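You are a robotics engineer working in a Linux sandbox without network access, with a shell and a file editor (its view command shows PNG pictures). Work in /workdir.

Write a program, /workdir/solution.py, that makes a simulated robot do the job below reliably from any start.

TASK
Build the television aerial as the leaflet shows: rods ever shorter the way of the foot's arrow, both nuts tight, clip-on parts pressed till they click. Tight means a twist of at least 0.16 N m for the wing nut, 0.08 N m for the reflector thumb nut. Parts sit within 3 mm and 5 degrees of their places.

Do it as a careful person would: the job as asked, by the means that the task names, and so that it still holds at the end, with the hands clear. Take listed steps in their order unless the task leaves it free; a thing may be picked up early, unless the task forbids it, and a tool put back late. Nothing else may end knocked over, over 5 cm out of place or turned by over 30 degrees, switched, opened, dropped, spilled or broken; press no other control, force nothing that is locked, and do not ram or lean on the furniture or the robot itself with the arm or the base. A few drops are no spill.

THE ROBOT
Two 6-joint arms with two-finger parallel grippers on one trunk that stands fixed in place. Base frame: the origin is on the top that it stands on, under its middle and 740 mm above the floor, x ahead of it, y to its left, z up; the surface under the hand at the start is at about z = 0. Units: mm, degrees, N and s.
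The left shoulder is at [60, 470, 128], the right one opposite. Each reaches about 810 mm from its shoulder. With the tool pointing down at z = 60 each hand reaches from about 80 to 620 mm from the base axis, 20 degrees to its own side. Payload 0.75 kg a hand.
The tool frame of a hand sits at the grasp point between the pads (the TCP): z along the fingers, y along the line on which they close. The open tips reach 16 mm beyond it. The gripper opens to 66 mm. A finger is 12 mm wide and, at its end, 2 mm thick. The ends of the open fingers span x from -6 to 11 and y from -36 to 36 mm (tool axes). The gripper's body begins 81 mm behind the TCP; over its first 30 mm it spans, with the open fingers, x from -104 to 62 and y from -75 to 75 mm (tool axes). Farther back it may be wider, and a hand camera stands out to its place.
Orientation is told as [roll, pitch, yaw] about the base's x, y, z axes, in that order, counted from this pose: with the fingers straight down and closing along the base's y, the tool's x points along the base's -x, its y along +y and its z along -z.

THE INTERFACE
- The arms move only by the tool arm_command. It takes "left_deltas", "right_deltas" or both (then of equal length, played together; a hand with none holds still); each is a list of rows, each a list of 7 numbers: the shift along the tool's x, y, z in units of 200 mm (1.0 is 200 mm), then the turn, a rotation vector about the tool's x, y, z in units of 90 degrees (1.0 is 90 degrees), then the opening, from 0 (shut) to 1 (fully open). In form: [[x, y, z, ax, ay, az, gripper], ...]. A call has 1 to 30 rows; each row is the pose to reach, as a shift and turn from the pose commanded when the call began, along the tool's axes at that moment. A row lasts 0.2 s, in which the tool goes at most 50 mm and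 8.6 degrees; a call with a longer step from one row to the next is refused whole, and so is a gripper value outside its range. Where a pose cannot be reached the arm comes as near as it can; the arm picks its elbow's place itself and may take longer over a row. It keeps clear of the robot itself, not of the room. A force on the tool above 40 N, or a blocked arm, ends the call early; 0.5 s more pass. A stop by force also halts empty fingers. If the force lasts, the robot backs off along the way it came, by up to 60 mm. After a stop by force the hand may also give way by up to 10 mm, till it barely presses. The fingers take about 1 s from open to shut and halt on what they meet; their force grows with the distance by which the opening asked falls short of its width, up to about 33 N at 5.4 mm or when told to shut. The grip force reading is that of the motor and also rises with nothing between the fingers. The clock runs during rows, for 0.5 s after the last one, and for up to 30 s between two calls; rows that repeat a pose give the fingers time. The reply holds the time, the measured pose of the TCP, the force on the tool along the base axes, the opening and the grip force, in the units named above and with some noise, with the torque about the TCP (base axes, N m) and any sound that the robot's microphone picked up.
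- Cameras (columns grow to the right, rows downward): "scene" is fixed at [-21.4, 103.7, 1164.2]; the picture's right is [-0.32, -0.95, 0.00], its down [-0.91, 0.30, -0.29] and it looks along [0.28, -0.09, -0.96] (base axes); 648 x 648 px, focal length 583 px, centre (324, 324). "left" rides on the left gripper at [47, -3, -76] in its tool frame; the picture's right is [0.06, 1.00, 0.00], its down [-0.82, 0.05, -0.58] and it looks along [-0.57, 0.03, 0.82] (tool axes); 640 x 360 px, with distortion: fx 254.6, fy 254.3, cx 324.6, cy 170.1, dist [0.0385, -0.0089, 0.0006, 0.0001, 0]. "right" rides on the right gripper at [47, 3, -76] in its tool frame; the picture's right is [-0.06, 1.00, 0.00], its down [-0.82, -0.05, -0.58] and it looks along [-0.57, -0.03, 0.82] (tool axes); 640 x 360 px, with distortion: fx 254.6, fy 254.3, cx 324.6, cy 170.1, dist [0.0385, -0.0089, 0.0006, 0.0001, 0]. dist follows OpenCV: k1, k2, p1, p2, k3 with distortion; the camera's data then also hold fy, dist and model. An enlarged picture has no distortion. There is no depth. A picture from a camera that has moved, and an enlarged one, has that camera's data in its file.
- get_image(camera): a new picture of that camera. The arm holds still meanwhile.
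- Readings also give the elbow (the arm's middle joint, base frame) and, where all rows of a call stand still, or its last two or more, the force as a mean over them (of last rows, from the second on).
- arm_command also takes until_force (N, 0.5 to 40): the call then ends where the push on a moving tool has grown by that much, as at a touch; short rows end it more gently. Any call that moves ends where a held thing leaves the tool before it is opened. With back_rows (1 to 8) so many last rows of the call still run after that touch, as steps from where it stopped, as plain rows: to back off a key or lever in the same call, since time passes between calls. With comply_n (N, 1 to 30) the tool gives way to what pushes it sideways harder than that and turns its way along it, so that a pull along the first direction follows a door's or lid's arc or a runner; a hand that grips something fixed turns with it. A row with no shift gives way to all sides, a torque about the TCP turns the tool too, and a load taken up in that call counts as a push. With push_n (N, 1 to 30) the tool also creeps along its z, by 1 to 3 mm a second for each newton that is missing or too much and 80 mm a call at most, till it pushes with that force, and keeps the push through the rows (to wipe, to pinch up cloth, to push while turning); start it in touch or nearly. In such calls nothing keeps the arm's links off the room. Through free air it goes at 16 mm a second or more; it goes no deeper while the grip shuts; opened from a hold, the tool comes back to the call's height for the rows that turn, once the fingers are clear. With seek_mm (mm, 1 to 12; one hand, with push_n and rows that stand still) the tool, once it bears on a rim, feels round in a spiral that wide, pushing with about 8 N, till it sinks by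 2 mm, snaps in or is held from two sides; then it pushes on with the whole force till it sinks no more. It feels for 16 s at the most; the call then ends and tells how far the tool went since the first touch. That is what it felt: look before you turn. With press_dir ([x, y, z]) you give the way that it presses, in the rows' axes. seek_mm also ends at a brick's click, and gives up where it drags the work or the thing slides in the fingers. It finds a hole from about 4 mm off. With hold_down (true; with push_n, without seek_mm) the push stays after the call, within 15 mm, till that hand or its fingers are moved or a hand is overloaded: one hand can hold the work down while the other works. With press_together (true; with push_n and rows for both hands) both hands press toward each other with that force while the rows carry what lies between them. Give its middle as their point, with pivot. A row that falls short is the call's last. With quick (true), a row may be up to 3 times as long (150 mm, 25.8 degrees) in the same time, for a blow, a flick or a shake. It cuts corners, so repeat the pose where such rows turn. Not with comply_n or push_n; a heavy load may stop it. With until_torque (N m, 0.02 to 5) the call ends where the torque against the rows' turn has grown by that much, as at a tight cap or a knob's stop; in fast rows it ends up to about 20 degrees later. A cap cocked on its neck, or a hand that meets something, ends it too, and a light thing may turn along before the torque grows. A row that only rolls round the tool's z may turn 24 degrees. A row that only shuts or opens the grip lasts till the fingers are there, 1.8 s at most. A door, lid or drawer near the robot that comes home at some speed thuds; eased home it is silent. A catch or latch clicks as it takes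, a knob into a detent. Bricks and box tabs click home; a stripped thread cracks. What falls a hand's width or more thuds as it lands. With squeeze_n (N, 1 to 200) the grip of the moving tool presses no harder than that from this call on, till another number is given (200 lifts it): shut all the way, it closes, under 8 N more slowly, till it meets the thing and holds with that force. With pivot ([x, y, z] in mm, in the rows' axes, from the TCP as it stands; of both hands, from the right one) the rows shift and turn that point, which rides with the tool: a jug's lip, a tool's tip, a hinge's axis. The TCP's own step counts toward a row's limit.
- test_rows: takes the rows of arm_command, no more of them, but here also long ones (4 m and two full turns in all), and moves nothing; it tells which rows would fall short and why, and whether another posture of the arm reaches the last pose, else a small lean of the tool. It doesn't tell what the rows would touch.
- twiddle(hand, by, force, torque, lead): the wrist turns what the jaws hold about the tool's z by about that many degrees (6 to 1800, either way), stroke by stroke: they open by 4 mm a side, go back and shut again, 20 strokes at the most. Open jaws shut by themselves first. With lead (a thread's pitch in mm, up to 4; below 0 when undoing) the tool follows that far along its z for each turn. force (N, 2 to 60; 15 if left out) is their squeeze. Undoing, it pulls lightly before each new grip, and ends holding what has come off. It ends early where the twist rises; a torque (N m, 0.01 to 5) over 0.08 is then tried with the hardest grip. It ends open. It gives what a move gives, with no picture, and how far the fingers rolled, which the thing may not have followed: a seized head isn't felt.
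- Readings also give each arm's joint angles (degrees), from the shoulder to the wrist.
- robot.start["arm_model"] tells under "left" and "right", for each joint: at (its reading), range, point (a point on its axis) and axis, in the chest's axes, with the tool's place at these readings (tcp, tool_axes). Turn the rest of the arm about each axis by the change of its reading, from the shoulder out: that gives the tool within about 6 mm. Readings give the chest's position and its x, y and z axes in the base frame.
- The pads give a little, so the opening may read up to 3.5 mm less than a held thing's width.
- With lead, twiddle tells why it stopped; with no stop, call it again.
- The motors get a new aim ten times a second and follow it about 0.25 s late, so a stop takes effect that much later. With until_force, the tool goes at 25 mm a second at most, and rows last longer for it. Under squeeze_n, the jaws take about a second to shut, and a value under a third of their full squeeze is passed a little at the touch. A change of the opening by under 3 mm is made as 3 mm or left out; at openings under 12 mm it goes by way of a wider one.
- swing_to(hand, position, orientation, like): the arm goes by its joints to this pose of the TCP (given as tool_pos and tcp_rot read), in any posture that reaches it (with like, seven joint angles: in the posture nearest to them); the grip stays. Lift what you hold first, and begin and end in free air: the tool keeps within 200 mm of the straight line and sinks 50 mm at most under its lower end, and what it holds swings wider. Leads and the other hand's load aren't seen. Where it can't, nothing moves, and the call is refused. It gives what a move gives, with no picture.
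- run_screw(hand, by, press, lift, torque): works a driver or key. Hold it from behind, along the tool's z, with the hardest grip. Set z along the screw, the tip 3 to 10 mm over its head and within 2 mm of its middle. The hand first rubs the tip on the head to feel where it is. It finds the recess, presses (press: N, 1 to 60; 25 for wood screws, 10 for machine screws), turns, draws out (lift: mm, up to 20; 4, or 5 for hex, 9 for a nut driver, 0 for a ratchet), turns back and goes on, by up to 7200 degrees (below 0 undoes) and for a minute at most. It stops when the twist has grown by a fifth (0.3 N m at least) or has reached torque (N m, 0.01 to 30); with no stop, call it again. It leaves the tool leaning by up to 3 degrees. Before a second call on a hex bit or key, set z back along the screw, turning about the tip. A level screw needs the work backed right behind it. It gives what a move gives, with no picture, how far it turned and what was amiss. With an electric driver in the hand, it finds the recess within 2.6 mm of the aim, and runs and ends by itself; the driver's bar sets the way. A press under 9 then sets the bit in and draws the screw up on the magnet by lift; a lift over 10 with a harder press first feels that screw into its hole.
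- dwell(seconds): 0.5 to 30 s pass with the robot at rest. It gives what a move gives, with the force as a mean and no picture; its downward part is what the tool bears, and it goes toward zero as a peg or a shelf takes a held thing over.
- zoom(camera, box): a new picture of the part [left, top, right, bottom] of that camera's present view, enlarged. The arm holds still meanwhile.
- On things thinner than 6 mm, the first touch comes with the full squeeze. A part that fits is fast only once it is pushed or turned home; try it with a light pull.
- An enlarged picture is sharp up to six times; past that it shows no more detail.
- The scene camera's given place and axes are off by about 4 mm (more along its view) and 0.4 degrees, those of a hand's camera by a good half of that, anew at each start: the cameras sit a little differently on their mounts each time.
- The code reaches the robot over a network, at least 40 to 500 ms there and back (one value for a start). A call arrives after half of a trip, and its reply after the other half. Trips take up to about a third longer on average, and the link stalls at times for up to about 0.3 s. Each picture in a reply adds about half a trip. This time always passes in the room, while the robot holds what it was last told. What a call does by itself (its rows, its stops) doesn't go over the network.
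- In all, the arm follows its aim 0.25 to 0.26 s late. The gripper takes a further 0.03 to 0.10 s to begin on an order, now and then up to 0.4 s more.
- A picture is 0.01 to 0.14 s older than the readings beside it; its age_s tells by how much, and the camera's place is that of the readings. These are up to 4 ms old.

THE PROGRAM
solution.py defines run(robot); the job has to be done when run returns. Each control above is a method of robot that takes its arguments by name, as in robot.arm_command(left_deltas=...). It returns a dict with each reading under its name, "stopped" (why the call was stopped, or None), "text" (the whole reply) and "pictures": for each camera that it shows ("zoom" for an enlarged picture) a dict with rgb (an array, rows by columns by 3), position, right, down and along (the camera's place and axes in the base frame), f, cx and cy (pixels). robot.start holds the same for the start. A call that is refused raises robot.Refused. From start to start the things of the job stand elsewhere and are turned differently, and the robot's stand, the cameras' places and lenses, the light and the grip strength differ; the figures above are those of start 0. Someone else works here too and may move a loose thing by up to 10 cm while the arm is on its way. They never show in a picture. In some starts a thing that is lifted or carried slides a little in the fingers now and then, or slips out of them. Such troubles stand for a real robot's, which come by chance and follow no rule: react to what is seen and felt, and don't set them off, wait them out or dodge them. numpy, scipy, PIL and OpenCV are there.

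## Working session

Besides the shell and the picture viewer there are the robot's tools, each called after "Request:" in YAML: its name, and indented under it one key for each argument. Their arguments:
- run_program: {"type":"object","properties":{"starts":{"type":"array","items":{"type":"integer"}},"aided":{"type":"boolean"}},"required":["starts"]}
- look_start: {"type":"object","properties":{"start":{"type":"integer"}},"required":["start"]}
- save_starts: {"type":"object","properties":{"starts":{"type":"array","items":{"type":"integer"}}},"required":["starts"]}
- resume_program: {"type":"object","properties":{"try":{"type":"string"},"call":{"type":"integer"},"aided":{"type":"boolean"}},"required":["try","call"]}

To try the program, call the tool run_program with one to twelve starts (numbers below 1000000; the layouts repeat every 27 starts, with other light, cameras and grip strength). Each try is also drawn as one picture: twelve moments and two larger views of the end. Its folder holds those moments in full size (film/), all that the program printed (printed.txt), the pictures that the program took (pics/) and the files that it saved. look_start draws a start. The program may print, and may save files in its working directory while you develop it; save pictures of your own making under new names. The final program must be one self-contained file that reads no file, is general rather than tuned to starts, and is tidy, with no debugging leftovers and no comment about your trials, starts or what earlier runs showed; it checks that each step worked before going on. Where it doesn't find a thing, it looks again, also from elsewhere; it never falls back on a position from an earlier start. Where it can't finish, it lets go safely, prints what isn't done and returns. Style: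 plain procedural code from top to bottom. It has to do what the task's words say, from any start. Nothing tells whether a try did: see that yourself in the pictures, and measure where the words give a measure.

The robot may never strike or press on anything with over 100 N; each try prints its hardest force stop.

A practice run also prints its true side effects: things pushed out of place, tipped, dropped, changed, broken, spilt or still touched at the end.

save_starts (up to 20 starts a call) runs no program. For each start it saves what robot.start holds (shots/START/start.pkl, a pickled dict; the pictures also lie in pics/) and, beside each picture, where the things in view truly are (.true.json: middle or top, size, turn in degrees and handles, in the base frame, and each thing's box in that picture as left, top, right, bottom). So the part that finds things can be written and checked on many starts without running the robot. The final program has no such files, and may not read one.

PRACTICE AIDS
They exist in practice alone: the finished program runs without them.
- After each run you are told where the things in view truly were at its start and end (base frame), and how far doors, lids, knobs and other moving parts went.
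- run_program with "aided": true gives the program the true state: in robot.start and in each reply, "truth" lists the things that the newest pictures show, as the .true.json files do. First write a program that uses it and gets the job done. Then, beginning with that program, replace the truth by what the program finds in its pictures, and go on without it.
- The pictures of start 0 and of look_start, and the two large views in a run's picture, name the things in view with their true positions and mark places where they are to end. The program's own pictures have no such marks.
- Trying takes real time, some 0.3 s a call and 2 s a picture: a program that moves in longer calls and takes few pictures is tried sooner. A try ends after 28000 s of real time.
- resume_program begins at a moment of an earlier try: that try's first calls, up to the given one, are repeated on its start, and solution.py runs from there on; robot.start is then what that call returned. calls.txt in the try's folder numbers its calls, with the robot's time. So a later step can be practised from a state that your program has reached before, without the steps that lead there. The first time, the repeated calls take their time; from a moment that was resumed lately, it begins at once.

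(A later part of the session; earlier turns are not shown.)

```bash
cd /workdir && sed -n 1,420p solution.py
```

```text
"""Builds the television aerial as its leaflet shows.

The parts are known by their shapes, whose edges are fitted to the cameras' pictures. A survey of the bench finds
them and calibrates both arms. Each part is then looked at from close by, taken (by way of the bench, if it has to
be turned over or handed across), lowered into its place while the other hand's camera watches, and pressed till it
clicks or turned till it is tight. Each step is checked by sight, sound or twist, and done again if it has not worked.
"""
import itertools

import cv2
import numpy as np
from scipy.optimize import least_squares
from scipy.spatial import cKDTree
from scipy.spatial.transform import Rotation

# ---------------------------------------------------------------- poses (4 x 4, mm)

EX, EY, EZ = np.eye(3)


def unit(v):
    v = np.asarray(v, float)
    return v / max(np.linalg.norm(v), 1e-12)


def rot(axis, degrees):
    return cv2.Rodrigues(unit(axis) * np.radians(degrees))[0]


def rotvec(R):
    return Rotation.from_matrix(R[:3, :3]).as_rotvec()


def pose(p=(0, 0, 0), R=None):
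    T = np.eye(4)
    T[:3, 3] = p
    if R is not None:
        T[:3, :3] = R
    return T


def inv(T):
    return pose(-T[:3, :3].T @ T[:3, 3], T[:3, :3].T)


def apply(T, points):
    return np.asarray(points, float) @ T[:3, :3].T + T[:3, 3]


def shifted(T, v):
    return pose(v) @ T


def frame(p, y, z):
    """The pose at p with this z axis and a y axis as near to y as can be."""
    z = unit(z)
    x = unit(np.cross(y, z))
    return pose(p, np.column_stack([x, np.cross(z, x), z]))


def gap(A, B):
    """Distance (mm) and angle (degrees) between two poses."""
    cosine = (np.trace(A[:3, :3].T @ B[:3, :3]) - 1) / 2
    return np.linalg.norm(A[:3, 3] - B[:3, 3]), np.degrees(np.arccos(np.clip(cosine, -1, 1)))


def between(A, B, t):
    turn = cv2.Rodrigues(t * rotvec(A[:3, :3].T @ B[:3, :3]))[0]
    return pose(A[:3, 3] + t * (B[:3, 3] - A[:3, 3]), A[:3, :3] @ turn)


# ---------------------------------------------------------------- arm kinematics

HANDS = ("left", "right")
OTHER = {"left": "right", "right": "left"}
SIDE = {"left": -1, "right": 1}
SHOULDER = {"left": np.array([60.0, 470.0, 127.8]), "right": np.array([60.0, -470.0, 127.8])}
UPPER_ARM, FOREARM, WRIST_TO_TCP = np.array([60.0, 0.0, 300.0]), 300.0, 199.8
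JOINT_RANGE = np.array([[-120, 130], [-70, 68], [22, 165], [-110, 110], [8, 123], [-171, 171]], float)
FINGERS_DOWN = np.diag([-1.0, 1.0, -1.0])


def joint_turn(axis, degrees):
    """Turns about the y (1) or z (2) axis, for any array of angles."""
    i, j = (axis + 1) % 3, (axis + 2) % 3
    T = np.zeros(np.shape(degrees) + (4, 4))
    T[..., 3, 3] = T[..., axis, axis] = 1
    T[..., i, i] = T[..., j, j] = np.cos(np.radians(degrees))
    T[..., j, i] = np.sin(np.radians(degrees))
    T[..., i, j] = -T[..., j, i]
    return T


def links(hand, q):
    """The frames after each of the six joints, and last the tool's (q may hold many postures)."""
    s, q = SIDE[hand], np.asarray(q, float)
    steps = ((SHOULDER[hand], 2, s), (0, 1, 1), (UPPER_ARM, 1, 1), (EZ * FOREARM, 2, s), (0, 1, 1), (0, 2, s))
    T, out = np.eye(4), []
    for joint, (offset, axis, sign) in enumerate(steps):
        T = T @ pose(offset) @ joint_turn(axis, sign * q[..., joint])
        out.append(T)
    return out + [T @ pose(EZ * WRIST_TO_TCP)]


def posture(hand, T):
    """The elbow-up joint angles that put the tool at T (one pose or many)."""
    w = T[..., :3, 3] - WRIST_TO_TCP * T[..., :3, 2] - SHOULDER[hand]
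    upper, reach = np.linalg.norm(UPPER_ARM), np.linalg.norm(w, axis=-1)
    crank = np.degrees(np.arctan2(UPPER_ARM[0], UPPER_ARM[2]))
    bend = np.degrees(np.arccos(np.clip((reach ** 2 - upper ** 2 - FOREARM ** 2) / (2 * upper * FOREARM), -1, 1)))
    rise = np.degrees(np.arccos(np.clip((reach ** 2 + upper ** 2 - FOREARM ** 2) / (2 * upper * reach), -1, 1)))
    q1 = np.degrees(np.arctan2(w[..., 1], w[..., 0]))
    q2 = np.degrees(np.arctan2(np.hypot(w[..., 0], w[..., 1]), w[..., 2])) - rise - crank
    q3 = bend + crank
    W = joint_turn(1, -q2 - q3) @ joint_turn(2, -q1) @ T
    q4 = np.degrees(np.arctan2(W[..., 1, 2], W[..., 0, 2]))
    q5 = np.degrees(np.arccos(np.clip(W[..., 2, 2], -1, 1)))
    q6 = np.degrees(np.arctan2(W[..., 2, 1], -W[..., 2, 0]))
    return np.stack([SIDE[hand] * q1, q2, q3, SIDE[hand] * q4, q5, SIDE[hand] * q6], -1)


def joint_room(q):
    """How many degrees the posture keeps from the ends of the working range."""
    return np.minimum(q - JOINT_RANGE[:, 0], JOINT_RANGE[:, 1] - q).min(-1)


def tool_pose(position, angles):
    return pose(position, Rotation.from_euler("xyz", angles, degrees=True).as_matrix() @ FINGERS_DOWN)


def tool_angles(T):
    return Rotation.from_matrix(T[:3, :3] @ FINGERS_DOWN).as_euler("xyz", degrees=True)


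# ---------------------------------------------------------------- shapes: unions of convex solids

def loft(a, b, colour, smooth=False, caps=True):
    """The convex solid between two polygons with matching corners."""
    a, b = np.array(a, float), np.array(b, float)
    centre, n = np.vstack([a, b]).mean(0), len(a)
    a2, b2 = np.roll(a, -1, 0), np.roll(b, -1, 0)
    normals = np.vstack([np.cross(b2 - a, b - a2), np.cross(a, a2).sum(0), np.cross(b, b2).sum(0)])
    on = np.vstack([(a + b + a2 + b2) / 4, a.mean(0), b.mean(0)])
    normals *= np.sign(np.sum(normals * (on - centre), 1))[:, None] / np.linalg.norm(normals, axis=1)[:, None]
    edges = [(a[i], b[i], normals[i], normals[(i - 1) % n], smooth) for i in range(n)]
    if caps:
        edges += [(a[i], a2[i], normals[i], normals[n], False) for i in range(n)]
        edges += [(b[i], b2[i], normals[i], normals[n + 1], False) for i in range(n)]
    return {"planes": np.column_stack([normals, np.sum(normals * on, 1)]), "edges": edges,
            "corners": np.vstack([a, b]), "colour": colour, "size": np.linalg.norm(np.vstack([a, b]) - centre, axis=1).max()}


def prism(outline, axis, low, high, colour):
    """An outline in the other two axes, drawn out along axis 0, 1 or 2."""
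    return loft(np.insert(np.array(outline, float), axis, low, 1),
                np.insert(np.array(outline, float), axis, high, 1), colour)


def span(size):
    return (-size / 2, size / 2) if np.isscalar(size) else size


def block(x, y, z, colour):
    """A box; each extent is a centred size or a (low, high) pair."""
    (x0, x1), (y0, y1) = span(x), span(y)
    return prism([(x0, y0), (x1, y0), (x1, y1), (x0, y1)], 2, *span(z), colour)


def circle(centre, axis, diameter, sides):
    u = unit(np.cross(axis, EY if abs(unit(axis)[1]) < 0.9 else EX))
    angles = np.arange(sides)[:, None] * 2 * np.pi / sides
    return np.array(centre) + diameter / 2 * (np.cos(angles) * u + np.sin(angles) * np.cross(unit(axis), u))


def tube(p, q, diameter, colour, end=None, sides=16, caps=True):
    axis = np.subtract(q, p)
    return loft(circle(p, axis, diameter, sides), circle(q, axis, end or diameter, sides), colour, sides > 6, caps)


def post(x, z0, z1, diameter, colour, end=None, sides=20):
    return tube((x, 0, z0), (x, 0, z1), diameter, colour, end, sides)


def mark(outline, normal):
    """A closed line drawn on a face."""
    outline, normal = np.array(outline, float), np.array(normal, float)
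    return {"edges": [(p, q, normal, normal, False) for p, q in zip(outline, np.roll(outline, -1, 0))]}


def hole(x, z, diameter, facing=1):
    return mark(circle((x, 0, z), EZ, diameter, 16), EZ * facing)


def mirrored(make):
    return [piece for s in (1, -1) for piece in make(s)]


def depth_outside(shape, points):
    """For each point, about how far it lies outside each solid (below zero: inside)."""
    planes = shape["planes"]
    return np.maximum.reduceat(points @ planes[:, :3].T - planes[:, 3], shape["first"], axis=1)


def make_shape(pieces, step=0.7):
    """Joins solids and marks and samples their edges; seams in a flush face are no edges."""
    solids = [s for s in pieces if "planes" in s]
    edges = [(*e, s.get("colour")) for s in pieces for e in s["edges"]]
    shape = {"solids": solids, "planes": np.vstack([s["planes"] for s in solids]),
             "first": np.cumsum([0] + [len(s["planes"]) for s in solids[:-1]]),
             "corners": np.vstack([s["corners"] for s in solids])}
    p, q, na, nb, smooth, colour = (np.array(column) for column in zip(*edges))
    counts = np.maximum(1, np.round(np.linalg.norm(q - p, axis=1) / step).astype(int))
    index = np.repeat(np.arange(len(edges)), counts)
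    share = np.concatenate([(np.arange(n) + 0.5) / n for n in counts])
    points = p[index] + share[:, None] * (q - p)[index]

    def covered(offsets):
        chunks = np.array_split(points + offsets[index], 1 + len(points) // 2000)
        return np.concatenate([depth_outside(shape, c).min(1) < 0 for c in chunks])

    past_a, past_b = covered(0.1 * na - 0.05 * nb), covered(0.1 * nb - 0.05 * na)
    real = np.where(covered(0.1 * (na + nb)), past_a != past_b, ~past_a & ~past_b)
    index, share, points = index[real], share[real], points[real]
    along = (q - p) / np.linalg.norm(q - p, axis=1)[:, None]
    shape.update(points=points, along=along[index], na=na[index], nb=nb[index], smooth=smooth[index],
                 colour=colour[index], edge=index, share=share, ends=(p, q),
                 haze=np.where(smooth & (counts * step > 20), 0.3, 0.08)[index])
    shape["probes"] = points[np.unique(np.round(points / 3.0), axis=0, return_index=True)[1]]
    shape["low"], shape["high"] = shape["corners"].min(0), shape["corners"].max(0)
    shape["centre"] = (shape["low"] + shape["high"]) / 2
    shape["radius"] = np.linalg.norm(shape["corners"] - shape["centre"], axis=1).max()
    return shape


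# ---------------------------------------------------------------- the kit (mm; x: the way of the arrow, z: up)

RODS = {"red": (200, -55), "orange": (188, 44), "yellow": (176, 84),
        "green": (164, 124), "blue": (152, 164), "white": (140, 202)}   # length, place on the boom
STUD_AT, DIPOLE_AT = -170, -120


def channel(x, width, leg, web, colour):
    """An upturned U that straddles the boom; z = 0 is where it lies on the boom."""
    inner, outer, chamfer = 7.75, width / 2, 1.7
    side = [(inner, 0), (outer, 0), (outer, -leg), (inner + chamfer, -leg), (inner, chamfer - leg)]
    return [block(x, width, (0, web), colour)] + mirrored(lambda s: [prism([(s * y, z) for y, z in side], 0, *span(x), colour)])


def walls(x, y, wall, z, colour):
    return mirrored(lambda s: [block(sorted((s * x / 2, s * (x / 2 - wall))), y, z, colour),
                               block(x - 2 * wall, sorted((s * y / 2, s * (y / 2 - wall))), z, colour)])


def bore(low, high, diameter):
    return [hole(0, high, diameter), hole(0, low, diameter, -1)]


def rod_pieces(colour):
    half = RODS[colour][0] / 2
    return channel(14, 21.9, 12, 12.8, colour) + [tube((0, -half, 8.7), (0, half, 8.7), 5.4, "metal", sides=12)]


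def foot_pieces():
    top, arrow = 11.7, [(50, -4), (80, -4), (80, -11), (100, 0), (80, 11), (80, 4), (50, 4)]
    socket = mirrored(lambda s: [block(sorted((s * 11.45, s * 15.3)), 26.2, (top, 40), "black"),
                                 block(26.2, sorted((s * 11.45, s * 15.3)), (top, 40), "black")])
    return [block(240, 110, (0, top), "dark"), mark([(x, y, top) for x, y in arrow], EZ)] + socket


def mast_pieces():
    bolt = [post(0, 96, 119, 5, "metal", sides=12), post(0, 119, 121, 4, "metal", sides=12)]
    cheeks = mirrored(lambda s: [block(64, sorted((s * 7.75, s * 11)), (96, 102), "black")])
    return [block(20, 20, (0, 92), "metal"), block(64, 22, (92, 96), "black")] + bolt + cheeks


def boom_pieces():
    pegs = [post(x, 0, 2, 3.6, "metal", sides=10) for x in [DIPOLE_AT] + [x for _, x in RODS.values()]]
    return [block(420, 15, (-15, 0), "metal"), *bore(-15, 0, 5.5), post(STUD_AT, 0, 9.3, 4, "metal", sides=10)] + pegs


def clamp_pieces():
    return channel(30, 22, 8, 3, "metal") + bore(0, 3, 5.5)


def wing_nut_pieces():
    wing = [(6, 1.5), (17, 8.3), (18, 16), (11, 17), (5, 9)]
    wings = mirrored(lambda s: [prism([(s * x, z) for x, z in wing], 1, *span(3), "metal")])
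    return [post(0, 0, 9, 13.8, "metal"), *bore(0, 9, 5.6)] + wings


def reflector_pieces():
    bars = [tube((-34, -125, z), (-34, 125, z), 5.6, "metal", sides=12) for z in (14, 47, 80)]
    return channel((-40, 10), 22, 12, 3.7, "black") + [block((-40, -28), 14.6, (3.7, 88.5), "black"), hole(0, 3.7, 4.4)] + bars


def thumb_nut_pieces():
    return [post(0, 0, 4, 11, "brass"), post(0, 4, 14, 16.1, "brass"), *bore(0, 14, 4.5)]


def dipole_pieces():
    bend = [(11 * np.cos(a), 102 + 11 * np.sin(a)) for a in np.radians([0, 45, 90, 135, 180])]
    path = [(11, 22)] + bend + [(-11, 22)]
    loop = mirrored(lambda s: [tube((p[0], s * p[1], 11.5), (q[0], s * q[1], 11.5), 5.2, "metal", sides=10, caps=False)
                               for p, q in zip(path, path[1:])])
    box = [block(38, 44, (3.5, 7), "black")] + walls(38, 44, 3, (7, 24), "black")
    return channel(30, 22, 12, 3.5, "black") + box + loop


def balun_pieces():
    hexagon = [(6.5 * np.cos(a), 6.5 * np.sin(a)) for a in np.radians(np.arange(6) * 60)]
    socket = [prism(hexagon, 2, 1.8, 11.5, "mixed"), post(0, 11.5, 26.6, 9.4, "brass"), post(0, 26.6, 31, 9.4, "brass", end=4.2)]
    coils = mirrored(lambda s: [block(11.7, sorted((s * 10, s * 15.8)), (1.8, 5.5), "mixed")])
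    return [block(31.2, 37.1, (0, 1.8), "board")] + socket + coils


def lid_pieces():
    return [block(43.1, 49.1, (0, 2.4), "grey"), *bore(0, 2.4, 10.3)] + walls(43.1, 49.1, 2, (-7.4, 0), "grey")


def cap_pieces():
    return [post(0, 0, 14.9, 16, "red"), post(0, 14.9, 17, 16, "red", end=11.6), hole(0, 0, 10, -1)]


def board_pieces():
    """The board that the kit comes on, with its holder for the mast and its rests for the rods, dipole and reflector."""
    x, y = -255.3, -115.2
    holder = mirrored(lambda s: [block(sorted((x + s * 11, x + s * 16.4)), (y - 9, y + 9), (8, 20), "wood"),
                                 block((x - 9, x + 9), sorted((y + s * 11, y + s * 16.4)), (8, 20), "wood")])
    rests = [block(along, (at - 7, at + 7), (8, 20), "wood")
             for along, at in (((240, 445), 45), ((-338, -302), 20), ((-423, -367), 20))]
    return [block(899.4, 339.4, (0, 8), "mat")] + holder + rests


def tray_pieces():
    return [block(170, 340, (0, 8), "mat")]


def leaflet_pieces():
    """The card on its stand; it faces -y."""
    return [prism([(0, 6), (153, 260), (153, 0), (0, 0)], 0, -210, 210, "white")]


PIECES = {"board": board_pieces, "tray": tray_pieces, "leaflet": leaflet_pieces, "foot": foot_pieces, "mast": mast_pieces,
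          "boom": boom_pieces, "clamp": clamp_pieces, "wing nut": wing_nut_pieces, "reflector": reflector_pieces,
          "thumb nut": thumb_nut_pieces, "dipole": dipole_pieces, "balun": balun_pieces, "lid": lid_pieces, "cap": cap_pieces}
SHAPES = {name: make_shape(pieces(), 2.0 if name in ("board", "tray", "leaflet") else 0.7) for name, pieces in PIECES.items()}
SHAPES.update({colour: make_shape(rod_pieces(colour)) for colour in RODS})

# The leaflet's steps in order. For each part: what it goes on, its place there, the turn after which it fits again,
# and how far over its place it first meets what it goes on.
STEPS = {"mast": ("foot", (0, 0, 14), 180, 26), "boom": ("mast", (0, 0, 111), 360, 25),
         "clamp": ("boom", (0, 0, 0), 180, 10), "wing nut": ("boom", (0, 0, 3), 30, 7),
         "reflector": ("boom", (STUD_AT, 0, 0), 360, 12), "thumb nut": ("boom", (STUD_AT, 0, 3.7), 30, 5.6),
         "dipole": ("boom", (DIPOLE_AT, 0, 0), 180, 12), "balun": ("dipole", (0, 0, 7), 180, 17),
         "lid": ("dipole", (0, 0, 25), 180, 13), "cap": ("dipole", (0, 0, 27), 30, 11),
         **{colour: ("boom", (x, 0, 0), 180, 12) for colour, (_, x) in RODS.items()}}
ROUND = ("thumb nut", "cap")
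SOFT = {"cap": 4}   # parts that give in a grip, and how hard they may be squeezed

# ---------------------------------------------------------------- seeing: fit the edges of known shapes to pictures
# A body is a dict with a pose "T" and a "shape"; a camera is a dict with a pose "T".

def camera_pose(picture):
    axes = np.column_stack([picture["right"], picture["down"], picture["along"]])
    return pose(picture["position"], Rotation.from_matrix(axes).as_matrix())


def make_view(picture, camera):
    image = cv2.GaussianBlur(np.asarray(picture["rgb"], np.float32), (0, 0), 0.8)
    slope = np.linalg.norm(image[::3, 2::3][:, :-1] - image[::3, :-2:3][:, :-1], axis=2) / 2
    grain = np.median(slope / (image[::3, 2::3][:, :-1].mean(2) + 30))
    return {"camera": camera, "f": picture["f"], "centre": np.array([picture["cx"], picture["cy"]]) - 0.5,
            "image": image, "size": np.array(image.shape[1::-1]), "faint": max(0.008, 2.0 * grain)}


def project(view, points):
    """Pixels of points that are given in the camera's frame."""
    return view["centre"] + view["f"] * points[..., :2] / np.maximum(points[..., 2:], 1e-3)


def hidden(points, eye, body, grow):
    """Which of the points (room frame) the body hides from the eye."""
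    back = inv(body["T"])
    points, eye, shape = apply(back, points), apply(back, eye), body["shape"]
    rays = points - eye
    share = np.clip((shape["centre"] - eye) @ rays.T / np.sum(rays * rays, 1), 0, 1)
    near = np.linalg.norm(eye + share[:, None] * rays - shape["centre"], axis=1) < shape["radius"] + grow + 1
    out = np.zeros(len(points), bool)
    if near.any():
        normals, offsets = shape["planes"][:, :3].astype(np.float32), (shape["planes"][:, 3] + grow).astype(np.float32)
        start = points[near].astype(np.float32) @ normals.T - offsets
        fall = start - (normals @ eye.astype(np.float32) - offsets)
        cross = start / np.where(np.abs(fall) < 1e-6, np.float32(1e-6), fall)
        enter = np.maximum.reduceat(np.where(fall >= 0, cross, np.float32(0)), shape["first"], axis=1)
        leave = np.minimum.reduceat(np.where(fall < 0, cross, np.float32(1)), shape["first"], axis=1)
        out[near] = np.any(np.minimum(leave, 1) > np.maximum(enter, 0), axis=1)
    return out


def blind(view):
    """The parts of the robot that hide things in the view; some of them ride with the camera."""
    return [dict(body, T=view["camera"]["T"] @ body["T"]) if "rides" in body else body for body in view.get("blind", ())]


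def outline(view, body, others=(), most=300, border=4):
    """The body's visible edge samples: their indices, pixels, normals in the picture and depths."""
    shape = body["shape"]
    M = inv(view["camera"]["T"]) @ body["T"]
    eye = inv(M)[:3, 3]
    rays = eye - shape["points"]
    fa, fb = np.einsum("ij,ij->i", rays, shape["na"]) > 0, np.einsum("ij,ij->i", rays, shape["nb"]) > 0
    index = np.flatnonzero(np.where(shape["smooth"], fa != fb, fa | fb))
    local = apply(M, shape["points"][index])
    pixels = project(view, local)
    tangents = project(view, local + 0.1 * shape["along"][index] @ M[:3, :3].T) - pixels
    length = np.linalg.norm(tangents, axis=1)
    keep = (local[:, 2] > 20) & np.all((pixels > border) & (pixels < view["size"] - 1 - border), 1)
    keep = np.flatnonzero(keep & (length * local[:, 2] > 0.025 * view["f"]))
    keep = keep[::1 + len(keep) // (2 * most)]
    points, eye = apply(body["T"], shape["points"][index[keep]]), view["camera"]["T"][:3, 3]
```

```bash
cd /workdir && sed -n 420,800p solution.py
```

```text
    points, eye = apply(body["T"], shape["points"][index[keep]]), view["camera"]["T"][:3, 3]
    free = ~hidden(points, eye, body, -0.06)
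    for other in [*others, *blind(view)]:
        if other is not body and free.any():
            free[free] = ~hidden(points[free], eye, other, other.get("halo", -0.3))
    keep = keep[free]
    keep = keep[np.unique(np.linspace(0, len(keep) - 1, min(most, len(keep))).astype(int))]
    normals = tangents[keep, ::-1] * [1, -1] / length[keep, None]
    return index[keep], pixels[keep], normals, local[keep, 2]


def edges_across(view, pixels, normals, reach):
    """The four strongest edges along each normal: their offsets and strengths (0 to 1)."""
    steps = np.arange(-reach - 2, reach + 3, dtype=np.float32)
    aside = np.array([-2.5, 0, 2.5])[None, :, None, None] * (normals[:, ::-1] * [1, -1])[:, None, None, :]
    grid = pixels[:, None, None, :] + aside + steps[None, None, :, None] * normals[:, None, None, :]
    profile = cv2.remap(view["image"], grid.reshape(-1, len(steps), 2).astype(np.float32), None, cv2.INTER_LINEAR,
                        borderMode=cv2.BORDER_REPLICATE).reshape(len(pixels), 3, len(steps), 3).mean(1)
    slope = np.linalg.norm(profile[:, 2:] - profile[:, :-2], axis=2) / 2
    before, here, after = slope[:, :-2], slope[:, 1:-1], slope[:, 2:]
    contrast = np.where((here >= before) & (here > after), here / (profile[:, 2:-2].mean(2) + 30), 0)
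    offsets = steps[2:-2] + (after - before) / np.maximum(2 * (2 * here - before - after), 1e-6)
    best = np.argsort(-contrast, axis=1)[:, :4]
    contrast = np.take_along_axis(contrast, best, 1)
    strength = contrast ** 2 / (contrast ** 2 + (2 * view["faint"]) ** 2)
    return np.take_along_axis(offsets, best, 1), strength * (0.5 + 0.5 * contrast / (contrast[:, :1] + 1e-6))


def edge_maps(view, shrink):
    """For eight directions, how near each pixel of the shrunk picture is to an edge with that normal."""
    if ("edges", shrink) not in view:
        image = cv2.resize(view["image"], None, fx=1 / shrink, fy=1 / shrink, interpolation=cv2.INTER_AREA)
        level = 8 * (cv2.blur(image, (3, 3)).mean(2) + 30)
        gx, gy = cv2.Sobel(image, cv2.CV_32F, 1, 0), cv2.Sobel(image, cv2.CV_32F, 0, 1)
        c, s = (gx * gx - gy * gy).sum(2) / level ** 2, 2 * (gx * gy).sum(2) / level ** 2
        power = np.hypot(c, s) + 1e-9
        strength = power / (power + (2.5 * view["faint"] * shrink ** 0.5) ** 2)
        strength *= power / cv2.dilate(power, np.ones((3, 3)))
        maps = []
        for angle in np.arange(8) * np.pi / 4:
            response = strength * np.maximum((c * float(np.cos(angle)) + s * float(np.sin(angle))) / power, 0) ** 2
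            near = np.maximum(response, 0.8 * cv2.dilate(response, np.ones((3, 3))))
            maps.append(np.maximum(near, 0.45 * cv2.dilate(response, np.ones((5, 5)))))
        view["edges", shrink] = np.array(maps, np.float32)
    return view["edges", shrink]


def slide_scores(maps, layers, pixels, reach, size):
    """The mean of the maps under the pixels, for every shift of up to reach pixels."""
    total = np.zeros((2 * reach + 1, 2 * reach + 1), np.float32)
    width, height = map(int, size)
    for layer, (u, v) in zip(layers.tolist(), np.round(pixels).astype(int).tolist()):
        u0, v0, u1, v1 = max(u - reach, 0), max(v - reach, 0), min(u + reach + 1, width), min(v + reach + 1, height)
        if u1 > u0 and v1 > v0:
            total[v0 - v + reach:v1 - v + reach, u0 - u + reach:u1 - u + reach] += maps[layer][v0:v1, u0:u1]
    return total / max(len(pixels), 1)


def directions(normals):
    return np.round(np.arctan2(normals[:, 1], normals[:, 0]) * 8 / np.pi).astype(int) % 8


def best_shift(view, pixels, normals, reach):
    """The shift of up to reach pixels that lays the samples on edges best."""
    shrink = 2 if reach < 40 else 3 if reach < 90 else 4
    small = int(reach / shrink) + 1
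    maps = edge_maps(view, shrink)
    scores = slide_scores(maps, directions(normals), (pixels + 0.5) / shrink - 0.5, small, maps.shape[:0:-1])
    steps = np.arange(-small, small + 1)
    scores -= 0.06 * np.hypot(*np.meshgrid(steps, steps)) / small
    v, u = np.unravel_index(np.argmax(scores), scores.shape)
    return np.array([steps[u], steps[v]]) * shrink


def cross_matrix(v):
    return np.array([[0, -v[2], v[1]], [v[2], 0, -v[0]], [-v[1], v[0], 0]])


def tie(a, b, mm, degrees, relative=None):
    """What is known beforehand: b stays at its pose relative to a (or to the room) within so much."""
    if relative is None:
        relative = b["T"].copy() if a is None else inv(a["T"]) @ b["T"]
    return a, b, relative, 1 / np.concatenate([np.broadcast_to(mm, 3), np.radians(np.broadcast_to(degrees, 3))])


def solve_poses(matches, ties, free, blur):
    """One Gauss-Newton step on the free poses; edges count by how near they are, on the scale blur."""
    slot = {id(node): slice(6 * i, 6 * i + 6) for i, node in enumerate(free)}
    H, g = 1e-9 * np.eye(6 * len(free)), np.zeros(6 * len(free))

    def add(terms, residual, weight):
        terms = [(slot[id(node)], J) for node, J in terms if id(node) in slot]
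        for rows, J in terms:
            g[rows] += J.T @ (weight * residual)
            for columns, K in terms:
                H[rows, columns] += J.T @ (weight[:, None] * K)

    for m in matches:
        view, body, normals = m["view"], m["body"], m["normals"]
        M = inv(view["camera"]["T"]) @ body["T"]
        local = apply(M, m["points"])
        scale = view["f"] / local[:, 2]
        miss = np.sum(project(view, local) * normals, 1)[:, None] - m["at"]
        sigma = np.hypot(0.6, body["shape"]["haze"][m["index"]] * scale)
        off = miss if m["guide"] is None else m["guide"][:, None] - m["at"]
        odds = m["strength"] * np.exp(-0.5 * (off / np.maximum(sigma, blur * m["reach"])[:, None]) ** 2)
        residual = np.sum(odds * miss, 1) / (odds.sum(1) + 1e-9)
        m.update(guide=None, weight=odds.sum(1) / (odds.sum(1) + 0.15))
        G = scale[:, None] * np.column_stack([normals, -np.sum(normals * local[:, :2], 1) / local[:, 2]])
        B = G @ M[:3, :3]
        weight = m["weight"] / (9 * np.maximum(sigma, 0.5 * blur * m["reach"]) ** 2)
        add([(body, np.hstack([B, np.cross(m["points"], B)])), (view["camera"], np.hstack([-G, np.cross(G, local)]))],
            residual, weight)
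    for a, b, relative, stiffness in ties:
        error = inv(relative if a is None else a["T"] @ relative) @ b["T"]
        back = inv(relative)
        R = back[:3, :3]
        lever = np.block([[R, cross_matrix(back[:3, 3]) @ R], [np.zeros((3, 3)), R]])
        add([(b, np.eye(6)), (a, -lever)], np.concatenate([error[:3, 3], rotvec(error)]), stiffness ** 2)
    step = -np.linalg.solve(H, g)
    for node in free:
        d = step[slot[id(node)]]
        node["T"] = node["T"] @ pose(d[:3], cv2.Rodrigues(d[3:])[0])
    return H


def outlines(views, bodies, others, most, search):
    """Each body's outline in each view, slid by up to search mm onto the edges there; a "group" slides as one."""
    for view in views:
        groups = {}
        for body in bodies:
            line = outline(view, body, others, most)
            if len(line[0]) >= 8:
                groups.setdefault(body.get("group", id(body)), []).append((body, *line))
        for group in groups.values():
            pixels, normals, depths = (np.concatenate([line[k] for line in group]) for k in (2, 3, 4))
            shift = best_shift(view, pixels, normals, search * view["f"] / np.median(depths)) if search else 0
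            for body, index, pixels, normals, depths in group:
                yield view, body, index, pixels + shift, normals, np.max(body["shape"]["haze"][index] * view["f"] / depths)


def support(matches):
    """Which share of the edges has been found, where the few across a long thing count as much as the many along it."""
    found, counts = np.zeros((2, len(matches), 6))
    for i, m in enumerate(matches):
        sector = np.round(np.arctan2(m["normals"][:, 1], m["normals"][:, 0]) * 6 / np.pi).astype(int) % 6
        found[i], counts[i] = np.bincount(sector, m["weight"] > 0.5, 6), np.bincount(sector, minlength=6)
    return np.sum(found / (counts + 12)) / (np.sum(counts / (counts + 12)) + 1e-6)


def fit(views, bodies, free, ties, others=(), search=0.0, rounds=(10, 5, 3), most=300):
    """Moves the free bodies and cameras till the bodies' edges lie on the pictures' edges.

    Notes in each body which share of its edges was "matched", out of how many "seen", and their "support"."""
    others = list(others) + [b for b in bodies if not any(b is o for o in others)]
    for turn, reach in enumerate(rounds):
        matches = []
        for view, body, index, pixels, normals, haze in outlines(views, bodies, others, most, search * (turn == 0)):
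            offsets, strength = edges_across(view, pixels, normals, max(reach, min(int(2 * haze) + 2, 10)))
            guide = np.sum(pixels * normals, 1)
            matches.append({"view": view, "body": body, "points": body["shape"]["points"][index], "index": index,
                            "normals": normals, "at": guide[:, None] + offsets, "strength": strength,
                            "guide": guide, "reach": reach})
        for blur in (0.5, 0.4, 0.3, 0.2):
            information = solve_poses(matches, ties, free, blur)
    for body in bodies:
        own = [m for m in matches if m["body"] is body]
        weights = np.concatenate([m["weight"] for m in own] + [[]])
        body.update(seen=len(weights), matched=np.sum(weights > 0.5) / max(len(weights), 1), support=support(own))
    return information, matches



# ---------------------------------------------------------------- the room, and what would touch what

WORLD = {}                             # name -> body, for all that stands on the bench
ARM = {hand: {} for hand in HANDS}     # what is known of each arm


def finger_pieces(s, sections):
    """One finger, with y = 0 at its pad, from its cross-sections (z, x from, x to, y from, y to)."""
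    rings = [[(x0, s * y0, z), (x1, s * y0, z), (x1, s * y1, z), (x0, s * y1, z)] for z, x0, x1, y0, y1 in sections]
    return [loft(a, b, "black") for a, b in zip(rings, rings[1:])]


FINGER_AS_SEEN = [(16, -1.4, 8.7, -0.4, 0.2), (-30, -14.9, 18.2, 2.7, 19.7), (-50, -29, 30, 5.5, 26), (-81, -25, 25, 7, 27)]
FINGER_HULL = [(16.3, -2, 9.3, -0.2, 1.2), (-50, -29.5, 30.5, 3, 27), (-81, -27, 27, 4, 28)]
FINGERS = {s: make_shape(finger_pieces(s, FINGER_HULL)) for s in (1, -1)}
FINGERS_SEEN = {s: make_shape(finger_pieces(s, FINGER_AS_SEEN)) for s in (1, -1)}
FINGERTIPS = {s: make_shape(finger_pieces(s, FINGER_AS_SEEN[:2])) for s in (1, -1)}
PALM = make_shape([block(46, 152, (-108, -70), "black"), block((20, 57), 26, (-88, -66), "black"),
                   block((-105, -20), 54, (-132, -90), "black"), post(0, -235, -105, 76, "black", sides=8)], 5.0)
TURNING_PALM = make_shape([post(0, -135, -66, 215, "black", sides=12), post(0, -235, -135, 76, "black", sides=8)], 8.0)
UPPER_LINK = make_shape([tube((0, 0, 60), (0, 0, 300), 84, "black", sides=8),
                         tube((-20, 0, 300), (100, 0, 300), 100, "black", sides=8)], 15.0)
LOWER_LINK = make_shape([tube((0, 0, 0), (0, 0, 215), 70, "black", sides=8)], 10.0)
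ARM_BASE = make_shape([post(0, 0, 14, 220, "black", sides=8), post(0, 14, 80, 144, "black", sides=8),
                       post(0, 80, 165, 130, "black", sides=8), block((-195, -60), 105, (0, 78), "black")], 5.0)
TRUNK = make_shape([post(0, 0, 55, 115, "black", sides=8), tube((0, 0, 30), (-150, 0, 760), 70, "black", sides=8)], 10.0)
WALLS = make_shape([block((-900, -835), (-700, 500), (0, 900), "white"), block(1800, (440, 500), (0, 900), "white")], 100.0)


def body_at(T, shape, **more):
    return {"T": T, "shape": shape, **more}


def robot_stands():
    stands = {hand: small_pose(ARM[hand]["model"][9:15]) for hand in HANDS}
    bases = [body_at(T @ pose(SHOULDER[hand] * [1, 1, 0]), ARM_BASE) for hand, T in stands.items()]
    return [body_at(stands["left"], TRUNK)] + bases


def fixtures():
    """What stands in the way besides the things on the bench."""
    return robot_stands() + ([body_at(WORLD["board"]["T"], WALLS)] if "board" in WORLD else [])


def finger_bodies(T, width, shapes=FINGERS):
    return [body_at(T @ pose(EY * s * width / 2), shape) for s, shape in shapes.items()]


def link_bodies(hand, q):
    model = ARM[hand]["model"]
    stand, frames = small_pose(model[9:15]), links(hand, q + joint_errors(model, q))
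    return [body_at(stand @ frames[1], UPPER_LINK), body_at(stand @ frames[2], LOWER_LINK)]


def arm_bodies(hand):
    """The arm as it stands now, without what it holds."""
    arm = ARM[hand]
    return finger_bodies(arm["T"], arm["width"]) + [body_at(arm["T"], PALM)] + link_bodies(hand, arm["q"])


def standing(*but):
    """The things on the bench that no hand holds, but for the named ones."""
    held = [arm["held"] for arm in ARM.values()]
    return [body for name, body in WORLD.items() if name not in but and name not in held]


def middle(body):
    return apply(body["T"], body["shape"]["centre"])


def lowest(body):
    return (body["shape"]["corners"] @ body["T"][2, :3]).min() + body["T"][2, 3]


def clearance(movers, obstacles, enough):
    """The least gap between the two lists of bodies (below zero: overlap), told up to enough."""
    least = enough
    if not obstacles:
        return least
    centres = np.array([middle(b) for b in obstacles])
    radii = np.array([b["shape"]["radius"] for b in obstacles])
    for mover in movers:
        apart = np.linalg.norm(centres - middle(mover), axis=1) - radii - mover["shape"]["radius"]
        for i in np.flatnonzero(apart < enough):
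            for a, b in ((mover, obstacles[i]), (obstacles[i], mover)):
                shape, reach = b["shape"], max(least, 0)
                points = apply(inv(b["T"]) @ a["T"], a["shape"]["probes"])
                points = points[np.all((points > shape["low"] - reach) & (points < shape["high"] + reach), 1)]
                if len(points):
                    least = min(least, depth_outside(shape, points).min())
    return least


def keeps_clear(hand, q, T, width, obstacles, margin, bulk):
    """Whether the fingers at T keep the margin from all things, and the rest of the arm in the posture q the bulk's."""
    fingers, palm, (upper, lower) = finger_bodies(T, width), body_at(T, PALM), link_bodies(hand, q)
    return (min(map(lowest, fingers)) > min(margin, 0.8) and lowest(palm) > bulk
            and clearance(fingers, obstacles, margin) >= margin and clearance([palm], obstacles, bulk) >= bulk
            and clearance([upper, lower], [b for b in obstacles if b["shape"] is not ARM_BASE], bulk) >= bulk
            and (q[4] < 60 or clearance([palm], [lower], 5) >= 5) and (q[2] < 130 or clearance([palm], [upper], 5) >= 5))


def hand_fits(hand, T, width, obstacles, margin, bulk=None):
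    """Whether the hand reaches T and keeps clear there."""
    q = joints_for(hand, T)
    return joint_room(q) > 0 and keeps_clear(hand, q, T, width, obstacles, margin, margin + 6 if bulk is None else bulk)


# ---------------------------------------------------------------- moving the arms
# Poses are true ones in the room; joint angles are as the motors read them.

RIG = {"heard": "", "searches": 0}
DICE = np.random.default_rng(0)
FULL_WIDTH, SHUT = 66.0, 4.0   # the opening of the fingers at its widest, and for pushing
PAD = np.array([3.0, 0.0, 16.0])   # the middle of the fingers' ends, in the tool's frame
REST = np.array([-8.0, -42.0, 122.0, 0.0, 95.0, 0.0])
STIFFNESS = np.array([43.0, 265.0, 227.0, 10.0, 37.0, 10.4])  # N m per radian
MODEL_SPREAD = np.array([3.0] * 6 + [0.5] * 3 + [12, 12, 2, 0.2, 0.2, 0.4] + [2, 2, 2, 0.3, 0.3, 0.3])


class Trouble(Exception):
    """A step has not worked."""


def small_pose(six):
    return pose(six[:3], cv2.Rodrigues(np.radians(six[3:]))[0])


def joint_errors(model, q):
    """What the joints truly stand at beyond their readings: a fixed part, and a droop under the arm's weight."""
    upper, fore = np.sin(np.radians(q[..., 1] + 11)), np.sin(np.radians(q[..., 1] + q[..., 2]))
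    tool, none = np.sin(np.radians(q[..., 1] + q[..., 2] + q[..., 4])), np.zeros_like(upper)
    droop = [none, model[6] * (0.6 * upper + 0.4 * fore), model[7] * fore, none, model[8] * tool, none]
    return model[:6] + np.stack(droop, -1)


def modelled_pose(hand, q, model):
    return small_pose(model[9:15]) @ links(hand, q + joint_errors(model, q))[-1] @ small_pose(model[15:])


def pose_for(hand, q):
    return ARM[hand]["trim"] @ modelled_pose(hand, q, ARM[hand]["model"])


def joints_for(hand, T):
    model = ARM[hand]["model"]
    q = posture(hand, inv(ARM[hand]["trim"] @ small_pose(model[9:15])) @ T @ inv(small_pose(model[15:])))
    return q - joint_errors(model, q - joint_errors(model, q))


def update_pose(hand):
    arm = ARM[hand]
    arm["T"] = pose_for(hand, arm["q"])
    if arm["held"]:
        WORLD[arm["held"]]["T"] = arm["T"] @ arm["grip"]


def forget_trim(hand):
    """Drops the correction that the camera has given to the hand's pose: it holds only near where it was measured."""
    ARM[hand]["trim"] = np.eye(4)
    update_pose(hand)


def take_readings(reply):
    RIG["heard"] += str(reply.get("heard", ""))
    for hand, arm in ARM.items():
        arm["q"] = posture(hand, tool_pose(reply[hand + "_tool_pos"], reply[hand + "_tcp_rot"]))
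        arm["width"] = reply[hand + "_grip_width"]
        arm["force"] = np.array(reply.get(hand + "_mean force", reply[hand + "_wrist_force"]))
        arm["torque"] = np.array(reply[hand + "_ft_torque"])
        update_pose(hand)
    return reply


def connect(robot):
    RIG["robot"] = robot
    for arm in ARM.values():
        arm.update(model=np.zeros(len(MODEL_SPREAD)),   # the errors of its joints, its stand and its tool
                   samples=[],                          # the measured camera poses that the model is fitted to
                   trim=np.eye(4),                      # what the camera has last added to the modelled pose
                   bias=np.zeros(6),                    # how far the joints come to rest beyond their command
                   held=None, hold=None,                # the part in the fingers, and the way it was to be held
                   among=None,                          # the fingers' opening while they are down among things
                   opening=FULL_WIDTH)
    take_readings(robot.start)
    for hand, arm in ARM.items():
        lose_command(hand)
        arm["mount"] = inv(arm["T"]) @ camera_pose(robot.start["pictures"][hand])
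    RIG["arms at start"] = arm_bodies("left") + arm_bodies("right") + fixtures()


def command_for(hand, q, way=0):
    """The command at which the joints come to rest at q, after turning this way (-1, 0 or 1 each) against friction."""
    reach = np.sin(np.radians(q[1] + 11))
    sag = np.array([0, 0.58 + 0.9 * reach, 0.37, 0, 0.05, 0])
    sticking = np.array([0.17, 0.46 + 0.58 * reach, 0.37, 0.16, 0.16, 0.17])
    return q - sag - ARM[hand]["bias"] + sticking * way


def lose_command(hand):
    """After a stop or a feeling move, the arm's command is only known to be near where the arm stands."""
    arm = ARM[hand]
    arm.update(goal=arm["q"], sent=command_for(hand, arm["q"]), known=False)


def row_for(start, T, opening):
    step = inv(start) @ T
    return [*(step[:3, 3] / 200), *(rotvec(step) / (np.pi / 2)), opening / FULL_WIDTH]
```

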